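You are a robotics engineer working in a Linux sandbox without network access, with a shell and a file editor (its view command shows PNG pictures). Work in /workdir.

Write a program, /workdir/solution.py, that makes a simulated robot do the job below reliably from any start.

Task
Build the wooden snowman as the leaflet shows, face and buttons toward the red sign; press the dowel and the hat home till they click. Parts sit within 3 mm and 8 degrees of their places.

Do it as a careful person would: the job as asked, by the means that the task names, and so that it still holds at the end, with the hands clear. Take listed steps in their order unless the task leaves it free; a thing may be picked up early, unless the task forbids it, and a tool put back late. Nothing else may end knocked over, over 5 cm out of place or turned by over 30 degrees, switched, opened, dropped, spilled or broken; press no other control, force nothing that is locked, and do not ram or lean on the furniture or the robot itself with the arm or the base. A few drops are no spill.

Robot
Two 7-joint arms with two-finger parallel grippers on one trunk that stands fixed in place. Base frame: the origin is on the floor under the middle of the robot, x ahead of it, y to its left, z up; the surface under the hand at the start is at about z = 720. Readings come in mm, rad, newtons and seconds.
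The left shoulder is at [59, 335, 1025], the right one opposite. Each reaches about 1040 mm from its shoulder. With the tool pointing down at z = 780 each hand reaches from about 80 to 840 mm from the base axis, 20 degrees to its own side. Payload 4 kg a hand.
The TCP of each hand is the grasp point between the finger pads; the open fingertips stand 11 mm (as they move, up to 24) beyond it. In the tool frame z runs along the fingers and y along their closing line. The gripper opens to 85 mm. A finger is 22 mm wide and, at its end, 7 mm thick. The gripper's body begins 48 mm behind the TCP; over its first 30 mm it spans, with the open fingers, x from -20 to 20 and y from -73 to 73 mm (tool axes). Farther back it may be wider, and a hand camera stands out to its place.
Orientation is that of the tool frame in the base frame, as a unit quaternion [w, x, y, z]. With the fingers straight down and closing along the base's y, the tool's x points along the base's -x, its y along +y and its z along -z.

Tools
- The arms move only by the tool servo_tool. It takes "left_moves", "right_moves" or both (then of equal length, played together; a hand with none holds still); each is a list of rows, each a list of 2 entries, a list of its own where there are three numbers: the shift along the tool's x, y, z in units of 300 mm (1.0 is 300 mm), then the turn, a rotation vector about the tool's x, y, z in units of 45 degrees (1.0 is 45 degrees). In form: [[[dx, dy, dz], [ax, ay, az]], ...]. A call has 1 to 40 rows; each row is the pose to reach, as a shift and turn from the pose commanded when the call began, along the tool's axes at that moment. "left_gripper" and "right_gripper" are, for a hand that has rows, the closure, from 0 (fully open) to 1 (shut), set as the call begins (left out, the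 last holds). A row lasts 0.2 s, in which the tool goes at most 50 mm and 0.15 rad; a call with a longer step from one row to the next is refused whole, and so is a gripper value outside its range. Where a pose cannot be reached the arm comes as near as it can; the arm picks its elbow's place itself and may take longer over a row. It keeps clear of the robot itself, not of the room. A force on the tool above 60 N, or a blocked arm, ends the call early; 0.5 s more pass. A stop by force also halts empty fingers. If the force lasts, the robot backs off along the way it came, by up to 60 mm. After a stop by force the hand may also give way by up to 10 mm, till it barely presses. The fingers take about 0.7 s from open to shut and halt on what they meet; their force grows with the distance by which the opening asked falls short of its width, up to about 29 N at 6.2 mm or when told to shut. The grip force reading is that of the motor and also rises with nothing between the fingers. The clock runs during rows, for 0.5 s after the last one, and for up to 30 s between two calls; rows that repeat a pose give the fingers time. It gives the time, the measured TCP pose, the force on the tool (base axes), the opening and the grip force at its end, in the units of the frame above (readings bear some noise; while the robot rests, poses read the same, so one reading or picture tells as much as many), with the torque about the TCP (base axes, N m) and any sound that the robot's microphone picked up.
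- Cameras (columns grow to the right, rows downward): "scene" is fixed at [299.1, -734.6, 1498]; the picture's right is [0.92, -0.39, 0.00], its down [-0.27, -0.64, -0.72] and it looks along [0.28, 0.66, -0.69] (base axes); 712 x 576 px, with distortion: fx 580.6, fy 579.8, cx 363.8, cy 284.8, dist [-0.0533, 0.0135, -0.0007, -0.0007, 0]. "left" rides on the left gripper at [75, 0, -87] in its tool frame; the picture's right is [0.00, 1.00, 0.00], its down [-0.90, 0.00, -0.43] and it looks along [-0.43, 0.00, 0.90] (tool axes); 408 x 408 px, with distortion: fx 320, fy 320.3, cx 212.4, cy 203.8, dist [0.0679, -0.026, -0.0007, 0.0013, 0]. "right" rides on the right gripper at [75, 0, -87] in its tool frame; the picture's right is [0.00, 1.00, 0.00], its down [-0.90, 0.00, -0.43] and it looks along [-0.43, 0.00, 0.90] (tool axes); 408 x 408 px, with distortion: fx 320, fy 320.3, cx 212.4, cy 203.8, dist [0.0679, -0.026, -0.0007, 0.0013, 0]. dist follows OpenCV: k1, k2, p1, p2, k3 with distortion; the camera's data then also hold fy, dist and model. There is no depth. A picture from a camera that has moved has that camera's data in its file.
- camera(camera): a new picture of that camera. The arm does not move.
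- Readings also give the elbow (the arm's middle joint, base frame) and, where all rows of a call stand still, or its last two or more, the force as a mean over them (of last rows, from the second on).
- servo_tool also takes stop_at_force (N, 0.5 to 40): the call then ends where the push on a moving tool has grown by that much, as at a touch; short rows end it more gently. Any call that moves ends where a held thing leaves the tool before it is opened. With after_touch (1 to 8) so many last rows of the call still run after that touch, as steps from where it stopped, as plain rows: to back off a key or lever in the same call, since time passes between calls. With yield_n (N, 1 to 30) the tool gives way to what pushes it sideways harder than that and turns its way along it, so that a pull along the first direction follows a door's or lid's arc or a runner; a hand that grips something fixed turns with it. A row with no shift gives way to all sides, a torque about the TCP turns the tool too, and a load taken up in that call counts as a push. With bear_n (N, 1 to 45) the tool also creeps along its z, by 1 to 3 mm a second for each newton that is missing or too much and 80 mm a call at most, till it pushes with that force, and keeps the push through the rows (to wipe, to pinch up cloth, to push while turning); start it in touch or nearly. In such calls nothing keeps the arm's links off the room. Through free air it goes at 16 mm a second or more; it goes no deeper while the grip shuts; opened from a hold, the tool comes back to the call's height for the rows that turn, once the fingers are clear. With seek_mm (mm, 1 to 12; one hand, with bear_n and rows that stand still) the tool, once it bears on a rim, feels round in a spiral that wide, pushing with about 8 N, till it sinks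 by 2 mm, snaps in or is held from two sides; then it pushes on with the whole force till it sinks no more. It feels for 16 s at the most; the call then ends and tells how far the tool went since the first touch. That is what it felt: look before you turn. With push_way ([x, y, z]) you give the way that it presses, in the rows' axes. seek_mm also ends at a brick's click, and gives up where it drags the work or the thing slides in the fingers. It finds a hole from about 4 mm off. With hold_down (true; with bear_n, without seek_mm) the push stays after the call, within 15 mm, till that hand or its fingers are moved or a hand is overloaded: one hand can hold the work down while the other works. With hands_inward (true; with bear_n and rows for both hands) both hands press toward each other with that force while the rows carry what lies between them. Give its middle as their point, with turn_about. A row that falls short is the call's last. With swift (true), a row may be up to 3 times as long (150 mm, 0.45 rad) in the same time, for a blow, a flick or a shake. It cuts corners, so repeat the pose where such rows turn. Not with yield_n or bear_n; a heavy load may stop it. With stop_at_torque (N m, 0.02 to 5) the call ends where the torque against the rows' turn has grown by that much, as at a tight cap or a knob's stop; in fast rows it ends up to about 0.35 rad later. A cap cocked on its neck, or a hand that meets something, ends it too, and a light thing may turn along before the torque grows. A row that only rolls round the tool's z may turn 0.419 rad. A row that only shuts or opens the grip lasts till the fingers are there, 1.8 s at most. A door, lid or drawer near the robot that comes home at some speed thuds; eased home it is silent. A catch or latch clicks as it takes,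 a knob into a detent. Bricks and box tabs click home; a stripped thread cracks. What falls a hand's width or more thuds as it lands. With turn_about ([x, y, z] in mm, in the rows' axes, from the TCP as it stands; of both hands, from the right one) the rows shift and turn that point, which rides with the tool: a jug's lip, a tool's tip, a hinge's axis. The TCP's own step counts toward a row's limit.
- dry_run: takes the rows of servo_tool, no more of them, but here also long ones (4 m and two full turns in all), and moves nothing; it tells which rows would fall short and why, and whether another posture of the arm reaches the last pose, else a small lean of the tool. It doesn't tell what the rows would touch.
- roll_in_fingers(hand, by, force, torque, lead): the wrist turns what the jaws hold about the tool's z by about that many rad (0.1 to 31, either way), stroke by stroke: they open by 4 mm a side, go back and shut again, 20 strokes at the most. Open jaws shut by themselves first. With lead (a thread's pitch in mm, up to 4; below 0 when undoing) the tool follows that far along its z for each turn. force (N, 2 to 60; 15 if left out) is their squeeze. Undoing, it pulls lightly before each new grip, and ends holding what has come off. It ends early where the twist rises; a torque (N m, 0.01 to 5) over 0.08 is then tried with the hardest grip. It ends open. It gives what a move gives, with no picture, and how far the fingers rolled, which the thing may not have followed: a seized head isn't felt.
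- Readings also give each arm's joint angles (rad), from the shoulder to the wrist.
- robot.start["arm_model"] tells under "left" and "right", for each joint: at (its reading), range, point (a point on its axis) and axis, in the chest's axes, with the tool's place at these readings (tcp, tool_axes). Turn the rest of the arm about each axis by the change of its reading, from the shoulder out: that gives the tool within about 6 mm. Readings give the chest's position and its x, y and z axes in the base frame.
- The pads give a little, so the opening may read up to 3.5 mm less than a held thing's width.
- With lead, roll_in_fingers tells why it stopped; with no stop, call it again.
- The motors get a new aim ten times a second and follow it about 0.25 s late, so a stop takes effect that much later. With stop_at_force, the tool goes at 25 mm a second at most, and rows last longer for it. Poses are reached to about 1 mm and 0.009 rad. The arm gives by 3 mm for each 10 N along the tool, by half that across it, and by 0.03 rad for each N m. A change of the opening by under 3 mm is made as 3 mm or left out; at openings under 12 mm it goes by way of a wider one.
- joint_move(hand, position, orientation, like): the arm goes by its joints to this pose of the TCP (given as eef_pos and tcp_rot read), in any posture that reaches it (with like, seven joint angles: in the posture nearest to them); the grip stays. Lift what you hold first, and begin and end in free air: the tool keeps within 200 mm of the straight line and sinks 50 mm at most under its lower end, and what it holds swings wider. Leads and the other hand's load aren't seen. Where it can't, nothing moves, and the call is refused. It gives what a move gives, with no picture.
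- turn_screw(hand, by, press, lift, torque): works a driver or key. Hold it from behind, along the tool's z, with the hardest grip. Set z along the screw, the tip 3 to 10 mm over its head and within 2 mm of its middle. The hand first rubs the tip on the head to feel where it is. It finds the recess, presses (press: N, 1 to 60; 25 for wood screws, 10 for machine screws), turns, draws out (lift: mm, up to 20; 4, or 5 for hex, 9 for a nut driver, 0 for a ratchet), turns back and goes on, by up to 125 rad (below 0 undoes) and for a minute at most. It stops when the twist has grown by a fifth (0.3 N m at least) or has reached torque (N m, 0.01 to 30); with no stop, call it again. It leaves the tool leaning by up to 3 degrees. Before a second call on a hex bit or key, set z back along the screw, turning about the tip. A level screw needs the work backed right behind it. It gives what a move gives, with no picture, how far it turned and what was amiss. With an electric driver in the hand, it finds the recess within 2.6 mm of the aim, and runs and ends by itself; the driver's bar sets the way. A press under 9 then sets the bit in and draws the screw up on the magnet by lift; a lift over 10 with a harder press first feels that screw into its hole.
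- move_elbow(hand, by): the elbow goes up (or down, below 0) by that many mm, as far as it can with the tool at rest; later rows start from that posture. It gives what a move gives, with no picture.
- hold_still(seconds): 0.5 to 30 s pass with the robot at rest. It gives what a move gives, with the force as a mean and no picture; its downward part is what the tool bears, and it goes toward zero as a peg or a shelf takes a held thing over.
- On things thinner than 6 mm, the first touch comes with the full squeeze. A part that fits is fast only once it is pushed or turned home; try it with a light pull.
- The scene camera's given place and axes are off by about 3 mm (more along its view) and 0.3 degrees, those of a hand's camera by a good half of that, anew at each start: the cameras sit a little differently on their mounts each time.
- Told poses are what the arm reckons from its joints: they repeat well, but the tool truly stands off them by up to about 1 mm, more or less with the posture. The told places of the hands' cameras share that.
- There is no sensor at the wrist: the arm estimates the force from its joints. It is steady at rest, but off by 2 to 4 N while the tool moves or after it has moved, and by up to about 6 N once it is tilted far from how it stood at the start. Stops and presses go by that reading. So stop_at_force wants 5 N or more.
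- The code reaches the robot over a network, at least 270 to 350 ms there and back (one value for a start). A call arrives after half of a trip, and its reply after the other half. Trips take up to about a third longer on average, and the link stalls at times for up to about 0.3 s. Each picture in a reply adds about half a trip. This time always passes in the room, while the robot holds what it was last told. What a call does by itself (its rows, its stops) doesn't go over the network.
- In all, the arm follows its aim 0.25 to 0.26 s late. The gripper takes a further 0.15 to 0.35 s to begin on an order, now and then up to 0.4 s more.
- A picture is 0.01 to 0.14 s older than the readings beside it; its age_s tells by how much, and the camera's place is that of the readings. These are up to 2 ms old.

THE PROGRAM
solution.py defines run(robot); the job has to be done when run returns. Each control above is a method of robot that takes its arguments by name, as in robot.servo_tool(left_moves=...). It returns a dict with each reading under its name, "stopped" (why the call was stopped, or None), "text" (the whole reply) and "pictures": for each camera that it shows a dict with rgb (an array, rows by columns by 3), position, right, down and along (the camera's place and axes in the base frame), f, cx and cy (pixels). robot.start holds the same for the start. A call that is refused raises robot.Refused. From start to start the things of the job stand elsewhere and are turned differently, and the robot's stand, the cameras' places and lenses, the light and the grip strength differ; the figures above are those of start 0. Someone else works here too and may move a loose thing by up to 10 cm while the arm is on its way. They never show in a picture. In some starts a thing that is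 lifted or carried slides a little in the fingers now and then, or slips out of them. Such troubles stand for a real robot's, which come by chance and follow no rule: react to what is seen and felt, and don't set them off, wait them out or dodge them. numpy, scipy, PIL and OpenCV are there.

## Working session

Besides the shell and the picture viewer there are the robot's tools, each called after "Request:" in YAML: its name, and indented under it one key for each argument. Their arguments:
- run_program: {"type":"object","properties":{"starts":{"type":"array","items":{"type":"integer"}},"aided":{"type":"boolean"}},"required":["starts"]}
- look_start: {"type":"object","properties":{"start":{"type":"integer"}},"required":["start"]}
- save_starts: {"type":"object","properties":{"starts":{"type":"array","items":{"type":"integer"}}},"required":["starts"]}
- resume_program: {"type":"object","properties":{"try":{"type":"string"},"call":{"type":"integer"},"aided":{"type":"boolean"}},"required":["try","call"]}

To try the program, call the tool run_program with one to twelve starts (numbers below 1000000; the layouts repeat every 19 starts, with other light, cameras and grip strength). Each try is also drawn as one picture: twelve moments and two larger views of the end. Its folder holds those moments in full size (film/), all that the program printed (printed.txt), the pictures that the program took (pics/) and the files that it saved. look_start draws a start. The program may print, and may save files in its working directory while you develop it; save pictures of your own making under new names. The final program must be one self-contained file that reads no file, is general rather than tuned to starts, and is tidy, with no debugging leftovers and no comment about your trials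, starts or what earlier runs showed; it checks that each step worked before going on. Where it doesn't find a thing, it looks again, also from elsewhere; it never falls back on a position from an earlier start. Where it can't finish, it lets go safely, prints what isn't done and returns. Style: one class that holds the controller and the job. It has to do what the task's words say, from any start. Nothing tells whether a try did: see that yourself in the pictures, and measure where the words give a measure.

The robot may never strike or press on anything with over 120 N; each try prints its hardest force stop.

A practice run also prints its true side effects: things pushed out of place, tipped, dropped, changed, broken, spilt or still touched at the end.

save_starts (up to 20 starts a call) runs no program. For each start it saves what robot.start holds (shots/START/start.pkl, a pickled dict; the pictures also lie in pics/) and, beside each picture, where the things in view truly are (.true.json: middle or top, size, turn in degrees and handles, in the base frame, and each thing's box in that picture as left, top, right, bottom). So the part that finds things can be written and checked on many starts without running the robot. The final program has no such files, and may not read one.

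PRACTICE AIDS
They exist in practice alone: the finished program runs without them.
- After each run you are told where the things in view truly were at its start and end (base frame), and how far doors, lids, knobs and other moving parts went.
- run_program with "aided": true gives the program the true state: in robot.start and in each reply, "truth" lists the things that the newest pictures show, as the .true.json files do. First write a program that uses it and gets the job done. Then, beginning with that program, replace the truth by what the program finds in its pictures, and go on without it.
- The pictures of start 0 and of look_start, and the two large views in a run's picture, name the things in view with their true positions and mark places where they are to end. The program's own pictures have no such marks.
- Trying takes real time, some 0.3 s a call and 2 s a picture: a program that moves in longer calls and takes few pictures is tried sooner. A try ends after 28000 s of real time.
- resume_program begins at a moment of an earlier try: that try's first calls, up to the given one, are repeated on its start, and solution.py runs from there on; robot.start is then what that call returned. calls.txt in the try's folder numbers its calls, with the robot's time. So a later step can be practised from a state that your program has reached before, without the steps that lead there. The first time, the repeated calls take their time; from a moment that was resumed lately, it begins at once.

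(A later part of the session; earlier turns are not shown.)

```bash
cd /workdir && sed -n 1,300p src/g_job.py
```

```text
    # ------------------------------------------------------------ planning

    def seat(self, name):
        """The pose in which the leaflet shows a part."""
        if name in PLUGGED:
            host, way, distance = PLUGGED[name]
            return self.where[host] @ along(way * distance, way, Z)
        return self.where['stand'] @ pose(Z * STACKED[name])

    def is_mounted(self, name, frame):
        """Whether a part at this pose is in the stand, on the dowel or in its socket, home or not."""
        if name in PLUGGED and PLUGGED[name][0] not in self.built or name != 'dowel' and 'dowel' not in self.built:
            return False
        offset = inverse(self.seat(name)) @ frame
        return norm(place(offset)[:2]) < 10 and abs(offset[2, 2]) > 0.9 and place(offset)[2] > -6 \
            and self.depth(name, frame) > 0

    def depth(self, name, frame):
        """How far a part's leading end is past the mouth."""
        return (place(frame) - self.mouth(name)) @ self.way_in(name) + PARTS[name].half

    def mouth(self, name):
        """Where a part's leading end meets what it goes onto or into."""
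        host = HOSTS[name]
        way, reach = (PLUGGED[name][1], PARTS[host].radius) if name in PLUGGED else (Z, PARTS[host].half)
        return place(self.where[host] @ pose(way * reach))

    def way_in(self, name):
        return -self.seat(name)[:3, 2]

    def way_out(self, name, frame):
        """The straight shift that takes a part from a pose into free air."""
        if not self.is_mounted(name, frame):
            return frame[:3, 2] * 45 if name == 'dowel' and frame[2, 2] > 0.9 else Z * 25
        return self.mouth(name) - self.way_in(name) * (PARTS[name].half + 10) - place(frame)

    def grasps(self, name, frame):
        """The tool poses, in a part's frame, that take it as deep as the fingertips may go where it lies; their costs."""
        part, mounted = PARTS[name], self.is_mounted(name, frame)
        on_rest = self.on_rest(name, frame)
        up, height = Z, frame[2, 3] - (BOARD if on_rest or mounted and name in PLUGGED else underside(part, frame))
        if name == 'scarf':
            up, height = frame[:3, 2], math.inf if self.under_head(name) else part.half
        corners = box(pose(), 11, part.radius + 12, 0)
        tools, costs = [], []
        for hold, spare, cost in holds(name, on_rest, self.under_head(name)):
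            hold = turn(Z * bearing(frame[2]) * (name in PLUGGED)) @ hold
            at = frame @ hold
            if at[2, 2] < (0.1 if mounted else -0.35) and abs(at[2, 1]) < 0.5:
                room = height + ((carried(at, corners) - place(frame)) @ up).min() - min(2, 0.06 * height)
                short = max(0, -room / max(-at[:3, 2] @ up, 0.1))
                if short < spare:
                    tools.append(hold @ pose(-Z * (short + fingertip(self.jaws(name)[0]))))
                    costs.append(cost + 60 / (spare + 2 - short) + 100 * abs(at[2, 1]))
        return np.array(tools).reshape(-1, 4, 4), np.array(costs)

    def rate(self, hand, name, frame, tools):
        """The cost of each way to hold a part at a pose and on the way out of it; infinite where it can't be done."""
        costs, at = np.full(len(tools), np.inf), frame @ tools
        fair = (at[:, 2, 2] < 0.2) & (abs(at[:, 2, 1]) < 0.95)
        if fair.any():
            at = at[fair]
            out = Z if name in self.built else self.way_out(name, frame)
            goals = np.concatenate([at, moved(at, out), at @ pose(-Z * 50)])
            joints, room = postures(self.arms[hand], goals)
            gap = np.minimum(*(self.clearance(hand, joints, opening, (name, name + ' rest', 'other arm'))
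                               for opening in self.jaws(name)))
            each = np.where((room > 0.15) & (gap > 0.3), cramp(room) + 2 * np.maximum(10 - gap, 0), np.inf)
            costs[fair] = each.reshape(3, -1).max(0)
        return costs

    def jaws(self, name):
        """The opening at which a part is held, and the one with which the fingers come and go."""
        part = PARTS[name]
        if self.under_head(name):
            return TAILS_WIDTH, TAILS_WIDTH + 8
        return part.width, 2 * part.radius + min(16, 2.5 * part.radius)

    def seats(self, name, hand):
        """The poses on the snowman to which a hand could bring a part next, with their costs."""
        part, seat, frame = PARTS[name], self.seat(name), self.where[name]
        if name in PLUGGED:
            return [(seat @ turn(Z * roll * SIDE[hand] * (name == 'nose')), 60 - roll) for roll in (60, 52)]
        if part.round:
            return [(seat @ turn(Z * yaw), 0) for yaw in range(0, 360, 30)]
        off = abs(turn_of(inverse(seat) @ frame)[2]) if self.is_mounted(name, frame) and frame[2, 2] > 0 else 360
        yaws = [*range(-180, -30, 30), -30, -20, -10, 10, 20, *range(30, 180, 30)]
        return [(seat, 0)] + [(seat @ turn(Z * yaw), 100 + abs(yaw)) for yaw in yaws if abs(yaw) < off - 10]

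    def stopovers(self, name):
        """The poses on the board from which a part may be easier to bring to its seat, with their costs."""
        frame = self.where[name]
        ways = [] if name == 'dowel' and frame[2, 2] > 0.9 else [pose(axes=frame[:3, :3])]
        roll = turn(Z * bearing(frame[2]))
        if name in PLUGGED:
            ways = [along((0, 0, 0), X, Z) @ inverse(roll)]
        elif name != 'dowel':
            tipped = [turn(heading(bearing(frame[:3, 2]) + a) * 90) @ ways[0] for a in range(0, 360, 45)]
            ways += [pose()] + [way for way in tipped if way[2, 2] > frame[2, 2] + 0.7]
        for way in sorted(ways, key=lambda way: -way[2, 2]):
            for target in self.on_board(name, way):
                upright = 200 * way[2, 2] + 60 * way[2, 0]
                yield target, self.best_move(name, target @ roll, self.seats).cost if name in PLUGGED else -upright

    def on_board(self, name, attitude):
        """Poses of a part, tilted like this, at the two places in reach of both hands that lie most freely."""
        spots = np.array([(x, y, BOARD) for x in range(460, 620, 20) for y in range(-240, 241, 20)], float)
        room = np.minimum(self.gaps(spots + Z * 15), [2 * self.within_board(spot) for spot in spots])
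        way = pose(axes=attitude[:3, :3])
        return [pose(spots[side][room[side].argmax()] - Z * underside(PARTS[name], way)) @ turn(Z * yaw) @ way
                for side in (spots[:, 1] > 0, spots[:, 1] < 0) for yaw in range(0, 360, 60)]

    def best_move(self, name, frame, targets):
        """The best hand and grip that bring a part from a pose to one of its targets, and that target."""
        best = Record(cost=np.inf)
        tools, costs = self.grasps(name, frame)
        for earlier in self.tried if len(tools) else ():
            offsets = inverse(earlier) @ frame @ tools
            costs = costs + 25 * (norm(place(offsets)) + norm(turn_of(offsets)) < 25)
        for hand in HANDS:
            pick = costs + self.rate(hand, name, frame, tools)
            for target, cost in targets(name, hand):
                usable = np.flatnonzero(pick + cost < best.cost)
                totals = cost + pick[usable] + self.rate(hand, name, target, tools[usable])
                if totals.min(initial=np.inf) < best.cost:
                    best = Record(cost=totals.min(), hand=hand, grip=inverse(tools[usable[totals.argmin()]]), target=target)
        return best

    def plan(self, name):
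        """How to bring a part to its seat, or else to a stopover."""
        best = self.best_move(name, self.where[name], self.seats)
        if best.cost == np.inf:
            stopovers = list(self.stopovers(name))
            best = self.best_move(name, self.where[name], lambda *_: stopovers)
        if best.cost == np.inf:
            raise RuntimeError(f'no hand can get at the {name}')
        return best

    # ------------------------------------------------------------ handling

    def take(self, name, hand, grip):
        """Takes hold of a part, after a last look that it is still there."""
        part, frame = PARTS[name], self.where[name]
        self.tried.append(frame @ inverse(grip))
        if not self.go(hand, self.tried[-1] @ pose(-Z * 50), self.jaws(name)[1]):
            raise RuntimeError(f'there is no free way to the {name}')
        view = self.unhidden(self.picture(hand), frame, (name,))
        seen, share = recognised(self.model(name, frame), [frame], [view], [2, 2, 0.2, 0, 0, 0 if part.round else 1], 20)
        self.trace(name, seen, share, 0, [view])
        sight = unit(place(frame) - place(view.camera))
        across = np.cross(sight, np.cross(place(seen) - place(frame), sight))
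        if share < 0.45 or norm(across) > 5:
            raise RuntimeError(f'the {name} is no longer where it was')
        seen = moved(frame, across * [0.5, 0.5, 0])
        at = seen @ inverse(grip)
        self.move(hand, at @ pose(-Z * 9), step=12)
        if self.push(hand, at, at[:3, 2], 3, step=5) > 4:
            self.draw_back(hand, name)
            raise RuntimeError(f'the fingers met something on their way to the {name}')
        self.grip(name, hand, seen)

    def grip(self, name, hand, frame):
        """Shuts the fingers on a part that lies between them."""
        width = self.jaws(name)[0]
        self.set_opening(hand, width - 1 if PARTS[name].soft else 0)
        if not -5 < self.opening(hand) - width < 2:
            self.draw_back(hand, name)
            raise RuntimeError(f'the fingers missed the {name}')
        grip = inverse(self.tool(hand)) @ frame
        self.held[hand] = Record(name=name, grip=moved(grip, -Y * grip[1, 3]), width=self.opening(hand),
                                 taken_at=self.tool(hand))
        del self.where[name]

    def let_go(self, hand):
        """Opens the fingers and draws them back."""
        load, self.held[hand] = self.held[hand], None
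        self.where[load.name] = self.tool(hand) @ load.grip
        self.draw_back(hand, load.name)

    def draw_back(self, hand, name):
        self.set_opening(hand, self.jaws(name)[1])
        self.move(hand, self.aim[hand] @ pose(-Z * 45), step=12)

    def see_load(self, hand, view):
        """Measures how the held part sits in the fingers, in a view from either hand; tells what share of it fits."""
        load, at = self.held[hand], self.tool(hand)
        frame = at @ load.grip
        part = PARTS[load.name]
        if part.soft:
            part = squashed(part, load.grip[1, :3], self.opening(hand))
        elif load.name in PLUGGED and self.is_mounted(load.name, frame):
            part = cut(part, self.depth(load.name, frame) + 2 - part.half, 99)
        axes = along(place(frame), Z - at[:3, 1] * at[2, 1], np.cross(at[:3, 1], Z))[:3, :3]
        spread = [2, 0, 2, 0, 3, 0] if view.hand != hand else [0, 0.6, 0, 0, 0, 2] if load.name in PLUGGED \
            else [0.6, 0.6, 2, 1, 2, 3]
        seen, share = fit(part, frame, [view], spread, axes)
        if share < 0.7 and (load.name in STACKED or view.hand != hand):
            starts = [turned(frame, axes[:, 1] * angle, place(at) + axes[:, 2] * 10) for angle in range(-30, 31, 10)]
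            fits = [fit(part, match(part, start, view, 30, level=False)[1], [view], [4, 1, 4, 2, 6, 2], axes)
                    for start in starts]
            slid = max(fits, key=lambda entry: entry[1])
            if slid[1] > max(0.55, share + 0.12) and (view.hand == hand or self.confirms(hand, part, slid[0])):
                seen, share = slid
        self.trace(load.name, seen, share, 0, [view], part)
        if share > 0.45:
            load.grip = inverse(at) @ seen
        return share

    def confirms(self, hand, part, frame):
        """Whether a hand's own camera shows the part that it holds at this pose."""
        return fit(part, frame, [self.picture(hand)], [0.7, 0.7, 0.7, 1.5, 1.5, 1.5], reaches=(4, 2.5, 1.5))[1] > 0.65

    def hover(self, hand, target, elsewhere):
        """Brings the held part near its target, to where the hand's camera sees past it to the mouth."""
        load = self.held[hand]
        part, mouth = PARTS[load.name], self.mouth(load.name)
        at = moved(target, self.way_out(load.name, target)) @ inverse(load.grip)
        shifts = np.array(list(itertools.product(range(-60, 61, 12), range(-60, 61, 12), (0, 20, 40))))
        shifts = np.concatenate([shifts - at[:3, 2] * back for back in (0, 60, 120)])
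        sights = (mouth - place(at) - shifts) @ at[:3, :3] - CAMERA_AT
        between = CAMERA_AT + sights[:, None] * np.linspace(0.3, 1, 24)[:, None]
        balls = gripper_balls(self.opening(hand))
        if load.name == 'scarf':
            balls = np.vstack([balls, [[*tail.mean(0), 10] for tail in solids_of(part, load.grip)[1:]]])
        gap = np.minimum(distance_from(part, load.grip, between),
                         (norm(between[..., None, :] - balls[:, :3]) - balls[:, 3]).min(-1) - 2)
        if load.name in PLUGGED:
            gap = np.minimum(gap, 6 + self.gaps(carried(at, between) + shifts[:, None], (HOSTS[load.name],)))
        off_centre = np.degrees(np.arccos(unit(sights) @ CAMERA_WAY))
        usable = (gap.min(-1) > 9) & (off_centre < 26)
        if elsewhere:
            usable &= norm(place(at) + shifts - place(self.aim[hand])) > 30
        end_on = (unit(sights) @ at[2, :3] < -0.91) & (HOSTS[load.name] == 'dowel')
        costs = np.where(usable, norm(shifts) + off_centre + 60 * end_on, np.inf)
        choices = [(moved(at, shifts[i]), costs[i]) for i in np.argsort(costs)[:120] if usable[i]]
        if not self.go_to_best(hand, choices, margin=5):
            raise RuntimeError(f'there is no free way to the snowman with the {load.name}')

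    def see_host(self, host, view, least):
        """Measures the stand and a part on it in a view; tells whether at least this share of that part fitted."""
        for name in dict.fromkeys(('stand', host)):
            frame = self.where[name]
            model = DOWEL_TOP if name == 'dowel' else self.model(name, frame)
            top = frame @ pose(Z * model.half)
            spread = [2, 2, 0.3, 1, 1, 3] if model.colour == 'white' else [2, 2, 0.3, 0, 0, 0]
            seen, share = recognised(model, [frame], [self.unhidden(view, top, (name,))], spread, 12)
            self.trace(name, seen, share, 0, [view], model)
            if share < least and name == host:
                return False
            if name == 'dowel':
                foot = place(self.seat(name) @ pose(-Z * model.half))
                way = unit(place(seen @ pose(Z * model.half)) - foot)
                self.where[name] = along(foot + way * model.half, way)
            elif name == host and name != 'stand':
                self.where[name] = seen
            elif share > 0.6:
                self.set_stand(seen)
        return True

    def sight(self, hand, attitude=pose()):
        """Measures the held part and what it goes onto or into; if need be from elsewhere, or after a search."""
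        load = self.held[hand]
        for attempt, least in enumerate((0.78, 0.72, 0.66, 0.6)):
            if attempt == 2:
                self.go(hand, moved(load.taken_at, Z * 120))
                self.find_stand()
            self.hover(hand, self.seat(load.name) @ attitude, attempt % 2)
            view = self.picture(hand)
            if self.see_load(hand, view) <= 0.45 and load.name in STACKED:
                raise RuntimeError(f'cannot see how the {load.name} sits in the fingers')
            view = covered(view, solids_of(PARTS[load.name], view.tool @ load.grip), 4)
            if self.see_host(HOSTS[load.name], view, least):
                return
        raise RuntimeError(f'cannot see the {HOSTS[load.name]}')

    def insert(self, hand, target):
        """Brings the held part onto the dowel or into the stand, trying around the place seen if it meets the rim."""
        load = self.held[hand]
        name, attitude = load.name, inverse(self.seat(load.name)) @ target
        tight = name in PRESSED
        for ahead, aside in ((0, 0), (1.3, 0), (-1.3, 0), (0, 1.3), (0, -1.3), (2.6, 0), (-2.6, 0), (0, 0)):
            self.sight(hand, attitude)
            target, way = self.seat(name) @ attitude, self.way_in(name)
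            home = target @ inverse(load.grip)
            across = home[:3, 1]
            entry = moved(home, self.way_out(name, target) + aside * across + ahead * np.cross(across, way))
            lead = place(inverse(home) @ moved(target, way * PARTS[name].half))
            self.move(hand, moved(entry, -way * 3), step=12)
            self.push(hand, moved(entry, way * 16), way, 8 if tight else 4, lead)
            if PARTS[name].soft and (self.see_load(hand, self.picture(hand)) < 0.6
                                     or (self.tool(hand) @ load.grip)[2, 2] < 0.97):
                self.move(hand, moved(entry, -way * 15), step=6)
                raise RuntimeError(f'the {name} has tipped in the fingers')
            self.trace_push(name, 6 - self.depth(name, self.tool(hand) @ load.grip))
            if self.depth(name, self.tool(hand) @ load.grip) > 3:
                if tight:
                    self.push(hand, moved(home, way * 2), way, 16)
                else:
                    self.move(hand, moved(home, -way * min(7, (place(home) - place(entry)) @ way - 16)), step=6)
```

```bash
cd /workdir && sed -n 300,600p src/g_job.py; cat dev/t_insp.py; cat dev/build.sh; cat dev/x2.py; cat dev/hook.py
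```

```text
                    self.move(hand, moved(home, -way * min(7, (place(home) - place(entry)) @ way - 16)), step=6)
                    self.push(hand, home, way, 3, step=4)
                self.trace_push(name, -self.depth(name, self.tool(hand) @ load.grip))
                if self.depth(name, self.tool(hand) @ load.grip) > 7:
                    return
            self.move(hand, entry, step=6)
        raise RuntimeError(f'the {name} does not go in')

    def watch(self, hand):
        """Measures the held part and its host with the other hand's camera, from the side."""
        load = self.held[hand]
        host, way = HOSTS[load.name], self.way_in(load.name)
        best_rise = 25 if load.name == 'nose' else 5
        eyes = [(heading(bearing(way) + side * aside, rise), 1.5 * abs(aside - 95) + abs(rise - best_rise))
                for side in (1, -1) for aside in range(65, 126, 10) for rise in (5, 15, 25, 35, 45)]
        view = self.look(self.mouth(load.name), eyes, 140, [OTHER[hand]], (host,))
        view = covered(view, [carried(self.tool(hand), solid) for solid in finger_solids(self.opening(hand))], 4)
        if self.see_load(hand, self.unhidden(view, self.tool(hand) @ load.grip, ())) <= 0.45:
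            raise RuntimeError(f'cannot see how the {load.name} sits in the fingers')
        frame, sides = self.where[host], self.model(host, self.where[host])
        view = self.unhidden(covered(view, solids_of(PARTS[load.name], self.tool(hand) @ load.grip), 4), frame, (host,))
        axes = along(place(frame), Z, way)[:3, :3]
        seen, share = max((fit(sides, moved(frame, axes[:, 0] * shift), [view], [3, 0, 2, 0, 1, 0], axes)
                           for shift in (0, -4, 4)), key=lambda entry: entry[1])
        self.trace(host, seen, share, 0, [view], sides)
        if share < 0.5:
            raise RuntimeError(f'the {host} is not where it was')
        level = Z * (frame[2, 3] - seen[2, 3])
        self.where[host] = moved(seen, level)
        load.grip = inverse(self.tool(hand)) @ moved(self.tool(hand) @ load.grip, level)

    def plug(self, hand):
        """Plugs the held part into its socket and lets it go, while the other hand holds the snowman down."""
        load, other = self.held[hand], OTHER[hand]
        name = load.name
        full = self.depth(name, self.seat(name))

        def at(depth, up=0, aside=0):
            return self.seat(name) @ pose((up, aside, full - depth)) @ inverse(load.grip)

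        def reached():
            return self.depth(name, self.tool(hand) @ load.grip)

        def advance(goal, limit):
            self.push(hand, goal, self.way_in(name), limit, place(load.grip @ pose(-Z * PARTS[name].half)))
            self.trace_push(name, -reached())
        if not self.is_mounted(name, self.tool(hand) @ load.grip):
            self.sight(hand)
            if not self.go(hand, at(-12)):
                raise RuntimeError(f'there is no free way to the snowman with the {name}')
        with contextlib.suppress(LookupError):
            self.watch(hand)
        self.prodded.add(name)
        with contextlib.ExitStack() as helping:
            with contextlib.suppress(LookupError):
                helping.enter_context(self.pressing('crown', 10, [other], [at(reached()), at(full)]))
            for offset in ((0, 0), (0, 1.3), (0, -1.3), (1.1, 0), (-1.1, 0)):
                if reached() < 7.5 or not self.is_mounted(name, self.tool(hand) @ load.grip):
                    self.move(hand, at(-6, *offset), step=6)
                    advance(at(6.5, *offset), 4)
                if reached() >= 5:
                    advance(at(full + 1, *offset), 4)
                if reached() >= 7.5:
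                    return self.let_go(hand)
            self.move(hand, at(-12), step=6)
        raise RuntimeError(f'the {name} does not go in')

    def pinch(self):
        """Presses the nose home by pinching it and the head, which leaves the loose stand where it is."""
        way = self.way_in('nose')
        back = place(self.where['head']) + way * PARTS['head'].radius
        span, now = ((back - place(frame)) @ way + PARTS['nose'].half for frame in (self.seat('nose'), self.where['nose']))
        middle = back - way * now / 2
        choices = [(tool(middle, bearing(way) + side * 90, tilt, roll) @ pose(-Z * 68), abs(tilt - 85) + 20 * (roll == 0))
                   for side in (1, -1) for tilt in ((45, 50) if self.built & set(TWIGS) else (80, 85, 90)) for roll in (180, 0)]
        hand = self.nearest_to(middle, choices, FULL_OPENING, 5)
        self.park(OTHER[hand])
        start = self.aim[hand]
        self.move(hand, start @ pose(Z * 60), step=10)
        self.set_opening(hand, span - 5)
        self.trace_push('nose', self.opening(hand))
        if span - 3 < self.opening(hand) < span + 0.8:
            self.snapped.add('nose')
        self.set_opening(hand, FULL_OPENING)
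        self.move(hand, start, step=12)
        self.where['nose'] = self.seat('nose')

    def press_twigs(self):
        """Presses both twigs home at once, each hand bearing the other one's push."""
        twigs, end = dict(zip(HANDS, TWIGS)), pose(Z * PARTS['left twig'].half)
        for hand, name in twigs.items():
            at = tool(place(self.where[name] @ end), bearing(self.way_in(name)), 90 - ARM_ELEVATION, 180)
            self.nearest_to(place(at), [(at @ pose(-Z * (fingertip(0) + 15)), 0)], 0, 5, [hand])

        def advance(shifts):
            rows = [[[0, 0, shift / 300], [0, 0, 0]] for shift in shifts]
            self.note(self.robot.servo_tool(left_moves=rows, right_moves=rows))
            self.aim = {hand: self.tool(hand) for hand in HANDS}
        advance([5, 10, *range(12, 27), 26, 26])
        short = sum((place(self.seat(name) @ end) - place(self.tool(hand) @ pose(Z * fingertip(0)))) @ self.way_in(name)
                    for hand, name in twigs.items())
        self.trace_push('twigs', short)
        if -4.5 < short < 0.8:
            self.snapped.update(TWIGS)
        advance([*range(-1, -15, -2), -20, -35, -50, -50])

    def spin(self, hand, target):
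        """Turns the held part on the dowel, as far toward the target as the arm can."""
        lift = Z * (0 if 'crown' in self.built else 1.5)
        start = moved(self.aim[hand], lift)
        frame = self.tool(hand) @ self.held[hand].grip
        angle = wrapped(bearing(target[:3, 0]) - bearing(frame[:3, 0]))
        path = [turned(start, Z * a, place(frame)) for a in np.linspace(0, angle, 2 + int(abs(angle) / 4))]
        while len(path) > 1 and followed(self.arms[hand], self.joints(hand), path) is None:
            path.pop()
        self.servo(hand, path + [moved(path[-1], -lift)] * 2)

    def set_down(self, hand, targets):
        """Stands the held part on the board, at the handiest of some poses."""
        load = self.held[hand]
        if not self.go_to_best(hand, [(moved(at @ inverse(load.grip), Z * 25), 0) for at in targets], margin=0):
            raise LookupError('there is no free way to a free place on the board')
        target = moved(self.aim[hand] @ load.grip, -Z * 25)
        self.see_load(hand, self.picture(hand))
        self.push(hand, target @ inverse(load.grip), -Z, 3, step=6)

    def carry(self, name):
        """Takes a part and brings it to its seat, or else to a place from which that is easier."""
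        for other in [other for other in STEPS if other not in (name, *self.built) and other in self.where]:
            if distance_from(PARTS[other], self.where[other], place(self.where[name])) < PARTS[name].girth + 25:
                self.inspect(other)
        plan = self.plan(name)
        hand, frame = plan.hand, self.where[name]
        self.trace_plan(name, plan)
        self.park(OTHER[hand])
        self.take(name, hand, plan.grip)
        if not self.is_mounted(name, plan.target):
            self.move(hand, moved(self.aim[hand], self.way_out(name, frame)), step=10)
            self.set_down(hand, [plan.target])
        elif name in PLUGGED:
            if not self.is_mounted(name, frame):
                self.move(hand, moved(self.aim[hand], self.way_out(name, frame)), step=10)
            self.held[hand].grip = self.held[hand].grip @ inverse(plan.target) @ self.seat(name)
            return self.plug(hand)
        elif self.is_mounted(name, frame) and frame[2, 2] * plan.target[2, 2] > 0.9:
            self.spin(hand, plan.target)
        else:
            self.move(hand, moved(self.aim[hand], self.way_out(name, frame)), step=10)
            clicks = self.clicks
            self.insert(hand, plan.target)
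            if self.clicks > clicks:
                self.snapped.add(name)
        self.let_go(hand)

    @contextlib.contextmanager
    def pressing(self, name, limit, hands=HANDS, others=()):
        """Presses on top of a part with the tips of the shut fingers, clear of these poses of the other hand.

        A part that is pressed for its own sake is also brought onto the stand's axis."""
        top = pose(Z * PARTS[name].half)
        end, home = place(self.where[name] @ top), place(self.seat(name) @ top)
        own, wide = gripper_balls(0), gripper_balls(25)
        choices = []
        for azimuth, tilt in itertools.product(range(0, 360, 15), (0, 10, 20, 30, 45, 60)):
            at = tool(end, azimuth, tilt, 180) @ pose((11 if tilt else 0, 0, -fingertip(0)))
            gap = min([50] + [(norm(carried(at, own[:, :3])[:, None] - carried(other, wide[:, :3]))
                               - own[:, 3:] - wide[:, 3]).min() for other in others])
            if gap > 12:
                choices.append((moved(at, Z * 12), tilt + 4 * max(0, 28 - gap)))
        hand = self.nearest_to(end, choices, 0, 3, hands)
        at, clicks = moved(self.aim[hand], -Z * 12), self.clicks
        tip = place(inverse(at) @ pose(end))
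        self.push(hand, moved(at, -Z * 1.5), -Z, 1.5, tip, step=4)
        shift = np.zeros(3) if others else home - end
        self.push(hand, moved(at, shift - Z * 3), -Z, limit, tip, stay=True)
        self.trace_push(name, place(self.tool(hand))[2] - place(at)[2] + 3)
        if self.clicks > clicks:
            self.snapped.add(name)
        self.where[name] = moved(self.where[name], shift)
        try:
            yield
        finally:
            self.move(hand, self.slack[hand], step=8)
            self.move(hand, moved(self.aim[hand], Z * 25), step=8)

    def press(self, name):
        """Presses a part home."""
        with self.pressing(name, 48 if name in PRESSED and name not in self.snapped else 10):
            pass

    # ------------------------------------------------------------ the job

    def amend(self, name):
        """Does the next thing that a part needs as it was last seen; tells whether it needed anything."""
        frame = self.where[name]
        offset = inverse(self.seat(name)) @ frame
        proud, aside, twist = place(offset)[2], norm(place(offset)[:2]), abs(turn_of(offset)[2])
        loose = not self.is_mounted(name, frame) or offset[2, 2] < 0 or name in TWIGS and proud > 6
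        if loose and name in self.prodded:
            self.prodded.remove(name)
            self.do_step(HOSTS[name])
        elif loose:
            self.snapped.discard(name)
            self.carry(name)
        elif name == 'nose' and (name not in self.snapped or proud > (3.5 if self.handled[-1] == name else 1.6)):
            self.pinch()
        elif name == TWIGS[-1] and not self.snapped.issuperset(TWIGS):
            self.press_twigs()
        elif name in PRESSED and name not in self.snapped or name == 'crown' and aside > 2:
            self.press(name)
        elif name in STACKED and name not in (*PRESSED, *self.built) and proud > 2:
            self.press(name)
        elif name in FACING and twist > LEEWAY[name] + 2 * self.under_head(name):
            self.carry(name)
        else:
            return False
        self.handled.append(name)
        return True

    def free_hands(self):
        """Puts down whatever the hands hold."""
        for hand, load in self.held.items():
            if load and not self.is_mounted(load.name, self.tool(hand) @ load.grip):
                try:
                    self.set_down(hand, self.on_board(load.name, load.taken_at @ load.grip))
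                except LookupError:
                    drop = underside(PARTS[load.name], self.tool(hand) @ load.grip) - TABLE
                    self.push(hand, moved(self.aim[hand], -Z * drop), -Z, 3, step=6)
            if load:
                self.let_go(hand)

    @contextlib.contextmanager
    def attempt(self, what):
        """Reports whatever goes wrong inside instead of passing it on."""
        try:
            yield
        except Exception as trouble:
            print(f'{what}: {trouble}')

    def do_step(self, name):
        """Works on one step of the leaflet until its part is seen to be right; tells whether it is."""
        self.tried.clear()
        for again in range(TRIES):
            with self.attempt(name):
                self.free_hands()
                if again:
                    self.find_stand()
                self.locate(name)
                if not self.amend(name):
                    self.built.add(name)
                    return True
        return False

    def prepare(self):
        """Finds the things and gets to know the cameras; tells whether it could."""
        for _ in range(4):
            with self.attempt('first look'):
                self.where.clear()
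                self.survey(['stand'])
                for hand in HANDS:
                    if hand not in self.calibrated:
                        self.calibrate(hand)
                return True
        return False

    def review(self, names):
        """Looks built parts over and rights them, till a round needs no handling; tells which stay wrong."""
        for _ in range(3):
            handled, wrong = len(self.handled), []
            for name in names:
                self.built -= {name} & set(PLUGGED)
                if not self.do_step(name):
                    wrong.append(name)
            if len(self.handled) == handled:
                break
        return wrong

    def follow_leaflet(self):
        """Takes the steps in their order, and tells which are not done."""
        for number, name in enumerate(STEPS):
            if name == 'head':
                self.review(FACING[:-1])
            if not self.do_step(name):
                return STEPS[number:]
        return self.review((*FACING, 'crown', *PLUGGED))

    def build(self):
        undone = self.follow_leaflet() if self.prepare() else STEPS
        with self.attempt('letting go'):
            self.free_hands()
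        for hand in HANDS:
            with self.attempt(f'{hand} hand'):
                self.park(hand)
        print('Not done: ' + ', '.join(undone) if undone else 'The snowman is built.')
# t_insp.py names runs... : replays logged inspections with the present code
exec(open('/workdir/dev/lib.py').read())
import re
names=sys.argv[1].split(',')
for d in [x for r in sys.argv[2:] for x in ([rundir(r)] if ':' in r else sorted(glob.glob(f'/workdir/runs/0{r}_*')))]:
    L=load(d); txt=open(d+'/trace.txt').read(); b=builder(d,'end')
    nv={int(m.group(1)):int(m.group(2)) for m in re.finditer(r'\[(\d+) \d+s\] inspect [a-z ]+ [lr] (\d) ',txt)}
    for i,e in enumerate(L):
        if nv.get(e['n'])!=1 or not any(n in e['fits'][0][0] for n in names): continue
        seq=[e]
        while i+len(seq)<len(L) and nv.get(L[i+len(seq)]['n'])==len(seq)+1: seq.append(L[i+len(seq)])
        name=e['fits'][0][0]; b.where=dict(e['where']); b.built=set(e['built']); V=iter([mkview(x) for x in seq]); b.look=lambda *a,**k: next(V)
        got=[]; b.trace=lambda n,f,s,l,v: got.append((f,s,agreement(PARTS[n],f,v)))
        t=time.time()
        try: ok=b.inspect(name)
        except StopIteration: ok='more'
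        T,s,ag=got[-1]
        if ok is True: T=b.where[name]
        tn={v:k for k,v in NAMES.items()}.get(name,'twig arm')
        tt=sorted([x for x in seq[-1]['truth'] if x['name']==tn],key=lambda x:norm(np.array(x['centre'])-place(T)))
        old=seq[-1]['fits'][0]
        err=f"err {norm(place(T)-tt[0]['centre']):.1f} old {norm(place(old[1])-tt[0]['centre']):.1f} yaw {wrapped(bearing(T[:3,2])-tt[0]['yaw']):.0f} tilt {math.degrees(math.acos(min(1,abs(T[2,0])))):.0f}/{tt[0]['tilt']}" if tt else ''
        print(d[-11:],seq[-1]['n'],name,'M' if T[2,3]>790 else '',ok,f"s {s:.2f} old {old[2]:.2f} ag {ag:.2f}",err,f'{time.time()-t:.1f}s',flush=True)
#!/bin/bash
# build.sh            -> final program ; build.sh X.py -> dev program
cd /workdir
if [ -z "$1" ]; then cat src/*.py | grep -v "^ *self\.trace" > solution.py; else cat $(ls src/*.py | grep -v z_run) dev/hook.py "$@" > solution.py; fi
python -c "import ast;ast.parse(open('solution.py').read())" && wc -l solution.py
TRIES = 7
def run(robot):
    b = make(robot)
    try:
        b.build()
    finally:
        b.dump()


# ================= DEV HOOK =================
import pickle, time, traceback, sys
np.set_printoptions(suppress=True, linewidth=200, precision=2)
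class Spy:
    def __init__(s, robot):
        s._r = robot; s.start = robot.start; s.Refused = robot.Refused; s.n = 0; s.truth = robot.start.get('truth'); s.pic = None; s.calls = []
    def __getattr__(s, name):
        f = getattr(s._r, name)
        def g(**k):
            s.n += 1
            try: r = f(**k)
            except s.Refused as e:
                print('   REFUSED', name, str(e)[:200]); raise
            if 'truth' in r and name == 'camera': s.truth = r['truth']
            if name == 'camera': s.pic = r['pictures'][k['camera']]
            else:
                extra = [l for l in r['text'].split('\n') if 'short' in l or not l.startswith(('left', 'right', 'chest', 'clock', 'stopped', 'truth'))]
                if extra or r['stopped']: BUILDER[0].say('   CALL', name, r['stopped'], [e[:200] for e in extra])
            s.calls.append((s.n, name, {a: (len(b) if a.endswith('moves') else b) for a, b in k.items()}, BUILDER[0].aim.copy(), sys._getframe(3).f_code.co_name, {a: b for a, b in r.items() if a not in ('pictures', 'text', 'truth')}))
            return r
        return g
TRUE={'large ball':'large ball','buttoned ball':'buttoned ball','scarf':'felt scarf','head':'snowman head','brim':'hat brim','nose':'carrot nose','dowel':'long dowel','crown':'hat crown','stand':'log stand','left twig':'twig arm','right twig':'twig arm'}
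class Dev(SnowmanBuilder):
    def __init__(s, robot):
        s.log = []; s.tag = ''; s.out = open('trace.txt', 'w'); s.states = {}
        super().__init__(robot)
    def say(s, *a):
        print(f"[{s.robot.n} {s.readings['clock']:.0f}s]", *a, file=s.out, flush=True)
    def picture(s, hand):
        v = super().picture(hand)
        f = sys._getframe(1); tag = s.tag or (f.f_back if f.f_code.co_name == 'look' else f).f_code.co_name
        s.log.append(dict(tag=tag, n=s.robot.n, hand=hand, pic=s.robot.pic, tool=v.tool, mount=s.mount[hand], opening=s.opening(hand), gains=s.gains[hand], truth=s.robot.truth, where=dict(s.where), built=list(s.built), held={h: l and dict(vars(l)) for h, l in s.held.items()}, joints=s.joints(hand), fits=[]))
        v.log = s.log[-1]
        return v
    def true(s, name):
        return [t for t in (s.robot.truth or []) if name in t['name']]
    def trace(s, name, frame, share, lead, views, model=None):
        views[-1].log['fits'].append((name, frame, share, vars(model) if model else None))
        T = sorted(s.true(TRUE[name]), key=lambda t: norm(np.array(t['centre']) - place(frame)))
        tr = ''
        if T:
            t = T[0]; c = np.array(t['centre'], float) - (Z * 7 if name == 'stand' else 0)
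            yaw = bearing(frame[:3, 2]) if name in PLUGGED else bearing(frame[:3, 0]) + 90
            tr = f"err {(place(frame) - c).round(1)} yaw {wrapped(yaw - t['yaw']):.1f} truetilt {t['tilt']}"
        s.say(sys._getframe(1).f_code.co_name, name, views[-1].hand[0], len(views), place(frame).round(1), f"az {bearing(frame[:3, 0]):.1f} tilt {math.degrees(math.acos(np.clip(frame[2, 2], -1, 1))):.1f} share {share:.2f} lead {lead:.1f}", tr)
    def trace_push(s, name, short):
        s.say('  pushed', name, f'short {short:.1f} clicks {s.clicks}')
    def trace_plan(s, name, p):
        d = lambda T: f"az {bearing(T[:3, 2]):.0f} tilt {math.degrees(math.acos(np.clip(-T[2, 2], -1, 1))):.0f} camaz {bearing(T[:3, 0]):.0f}"
        s.say('PLAN', name, p.hand, f'cost {p.cost:.0f}', 'pick', d(s.where[name] @ inverse(p.grip)), 'put', d(p.target @ inverse(p.grip)), place(p.target).round(), f'yaw {bearing(p.target[:3, 0]):.0f}', 'grip', place(p.grip).round(1))
    def do_step(s, name):
        s.states[name + "'" * sum(k.rstrip("'") == name for k in s.states)] = (s.robot.n, pickle.dumps({k: v for k, v in vars(s).items() if k not in ('robot', 'log', 'out', 'states', 'tag')}))
        s.say('=== STEP', name)
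        ok = super().do_step(name)
        s.say('=== DONE' if ok else '=== FAILED', name)
        s.dump()
        return ok
    @contextlib.contextmanager
    def attempt(s, what):
        with super().attempt(what):
            try: yield
            except RuntimeError: raise
            except LookupError as e:
                if type(e) is not LookupError: s.say('>> BUG', traceback.format_exc())
                else: s.say('   at', [f.name for f in traceback.extract_tb(e.__traceback__)][1:])
                raise
            except Exception:
                s.say('>> BUG', traceback.format_exc()); raise
    def dump(s):
        s.states['end'] = (s.robot.n, pickle.dumps({k: v for k, v in vars(s).items() if k not in ('robot', 'log', 'out', 'states', 'tag')}))
        pickle.dump(s.log, open('log.pkl', 'wb')); pickle.dump(s.robot.calls, open('calls.pkl', 'wb')); pickle.dump(s.states, open('states.pkl', 'wb'))
_print = print
def print(*a, **k):
    _print(*a, **k)
    if 'file' not in k and BUILDER: BUILDER[0].say('>>', *a)
BUILDER = []
def make(robot, state=None):
    if state is None: b = Dev(Spy(robot))
    else:
        import base64
        b = Dev.__new__(Dev); b.robot = Spy(robot); b.log = []; b.tag = ''; b.out = open('trace.txt', 'w'); b.states = {}
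        vars(b).update(pickle.loads(base64.b64decode(state)))
        b.built = set(b.built); vars(b).setdefault('tried', []); vars(b).setdefault('prodded', set()); vars(b).__setitem__('handled', b.handled if isinstance(vars(b).get('handled'), list) else ['x']); [vars(p).setdefault('wide_from', -p.half) for p, _ in b.rests.values()]
    BUILDER[:] = [b]
    return b
```

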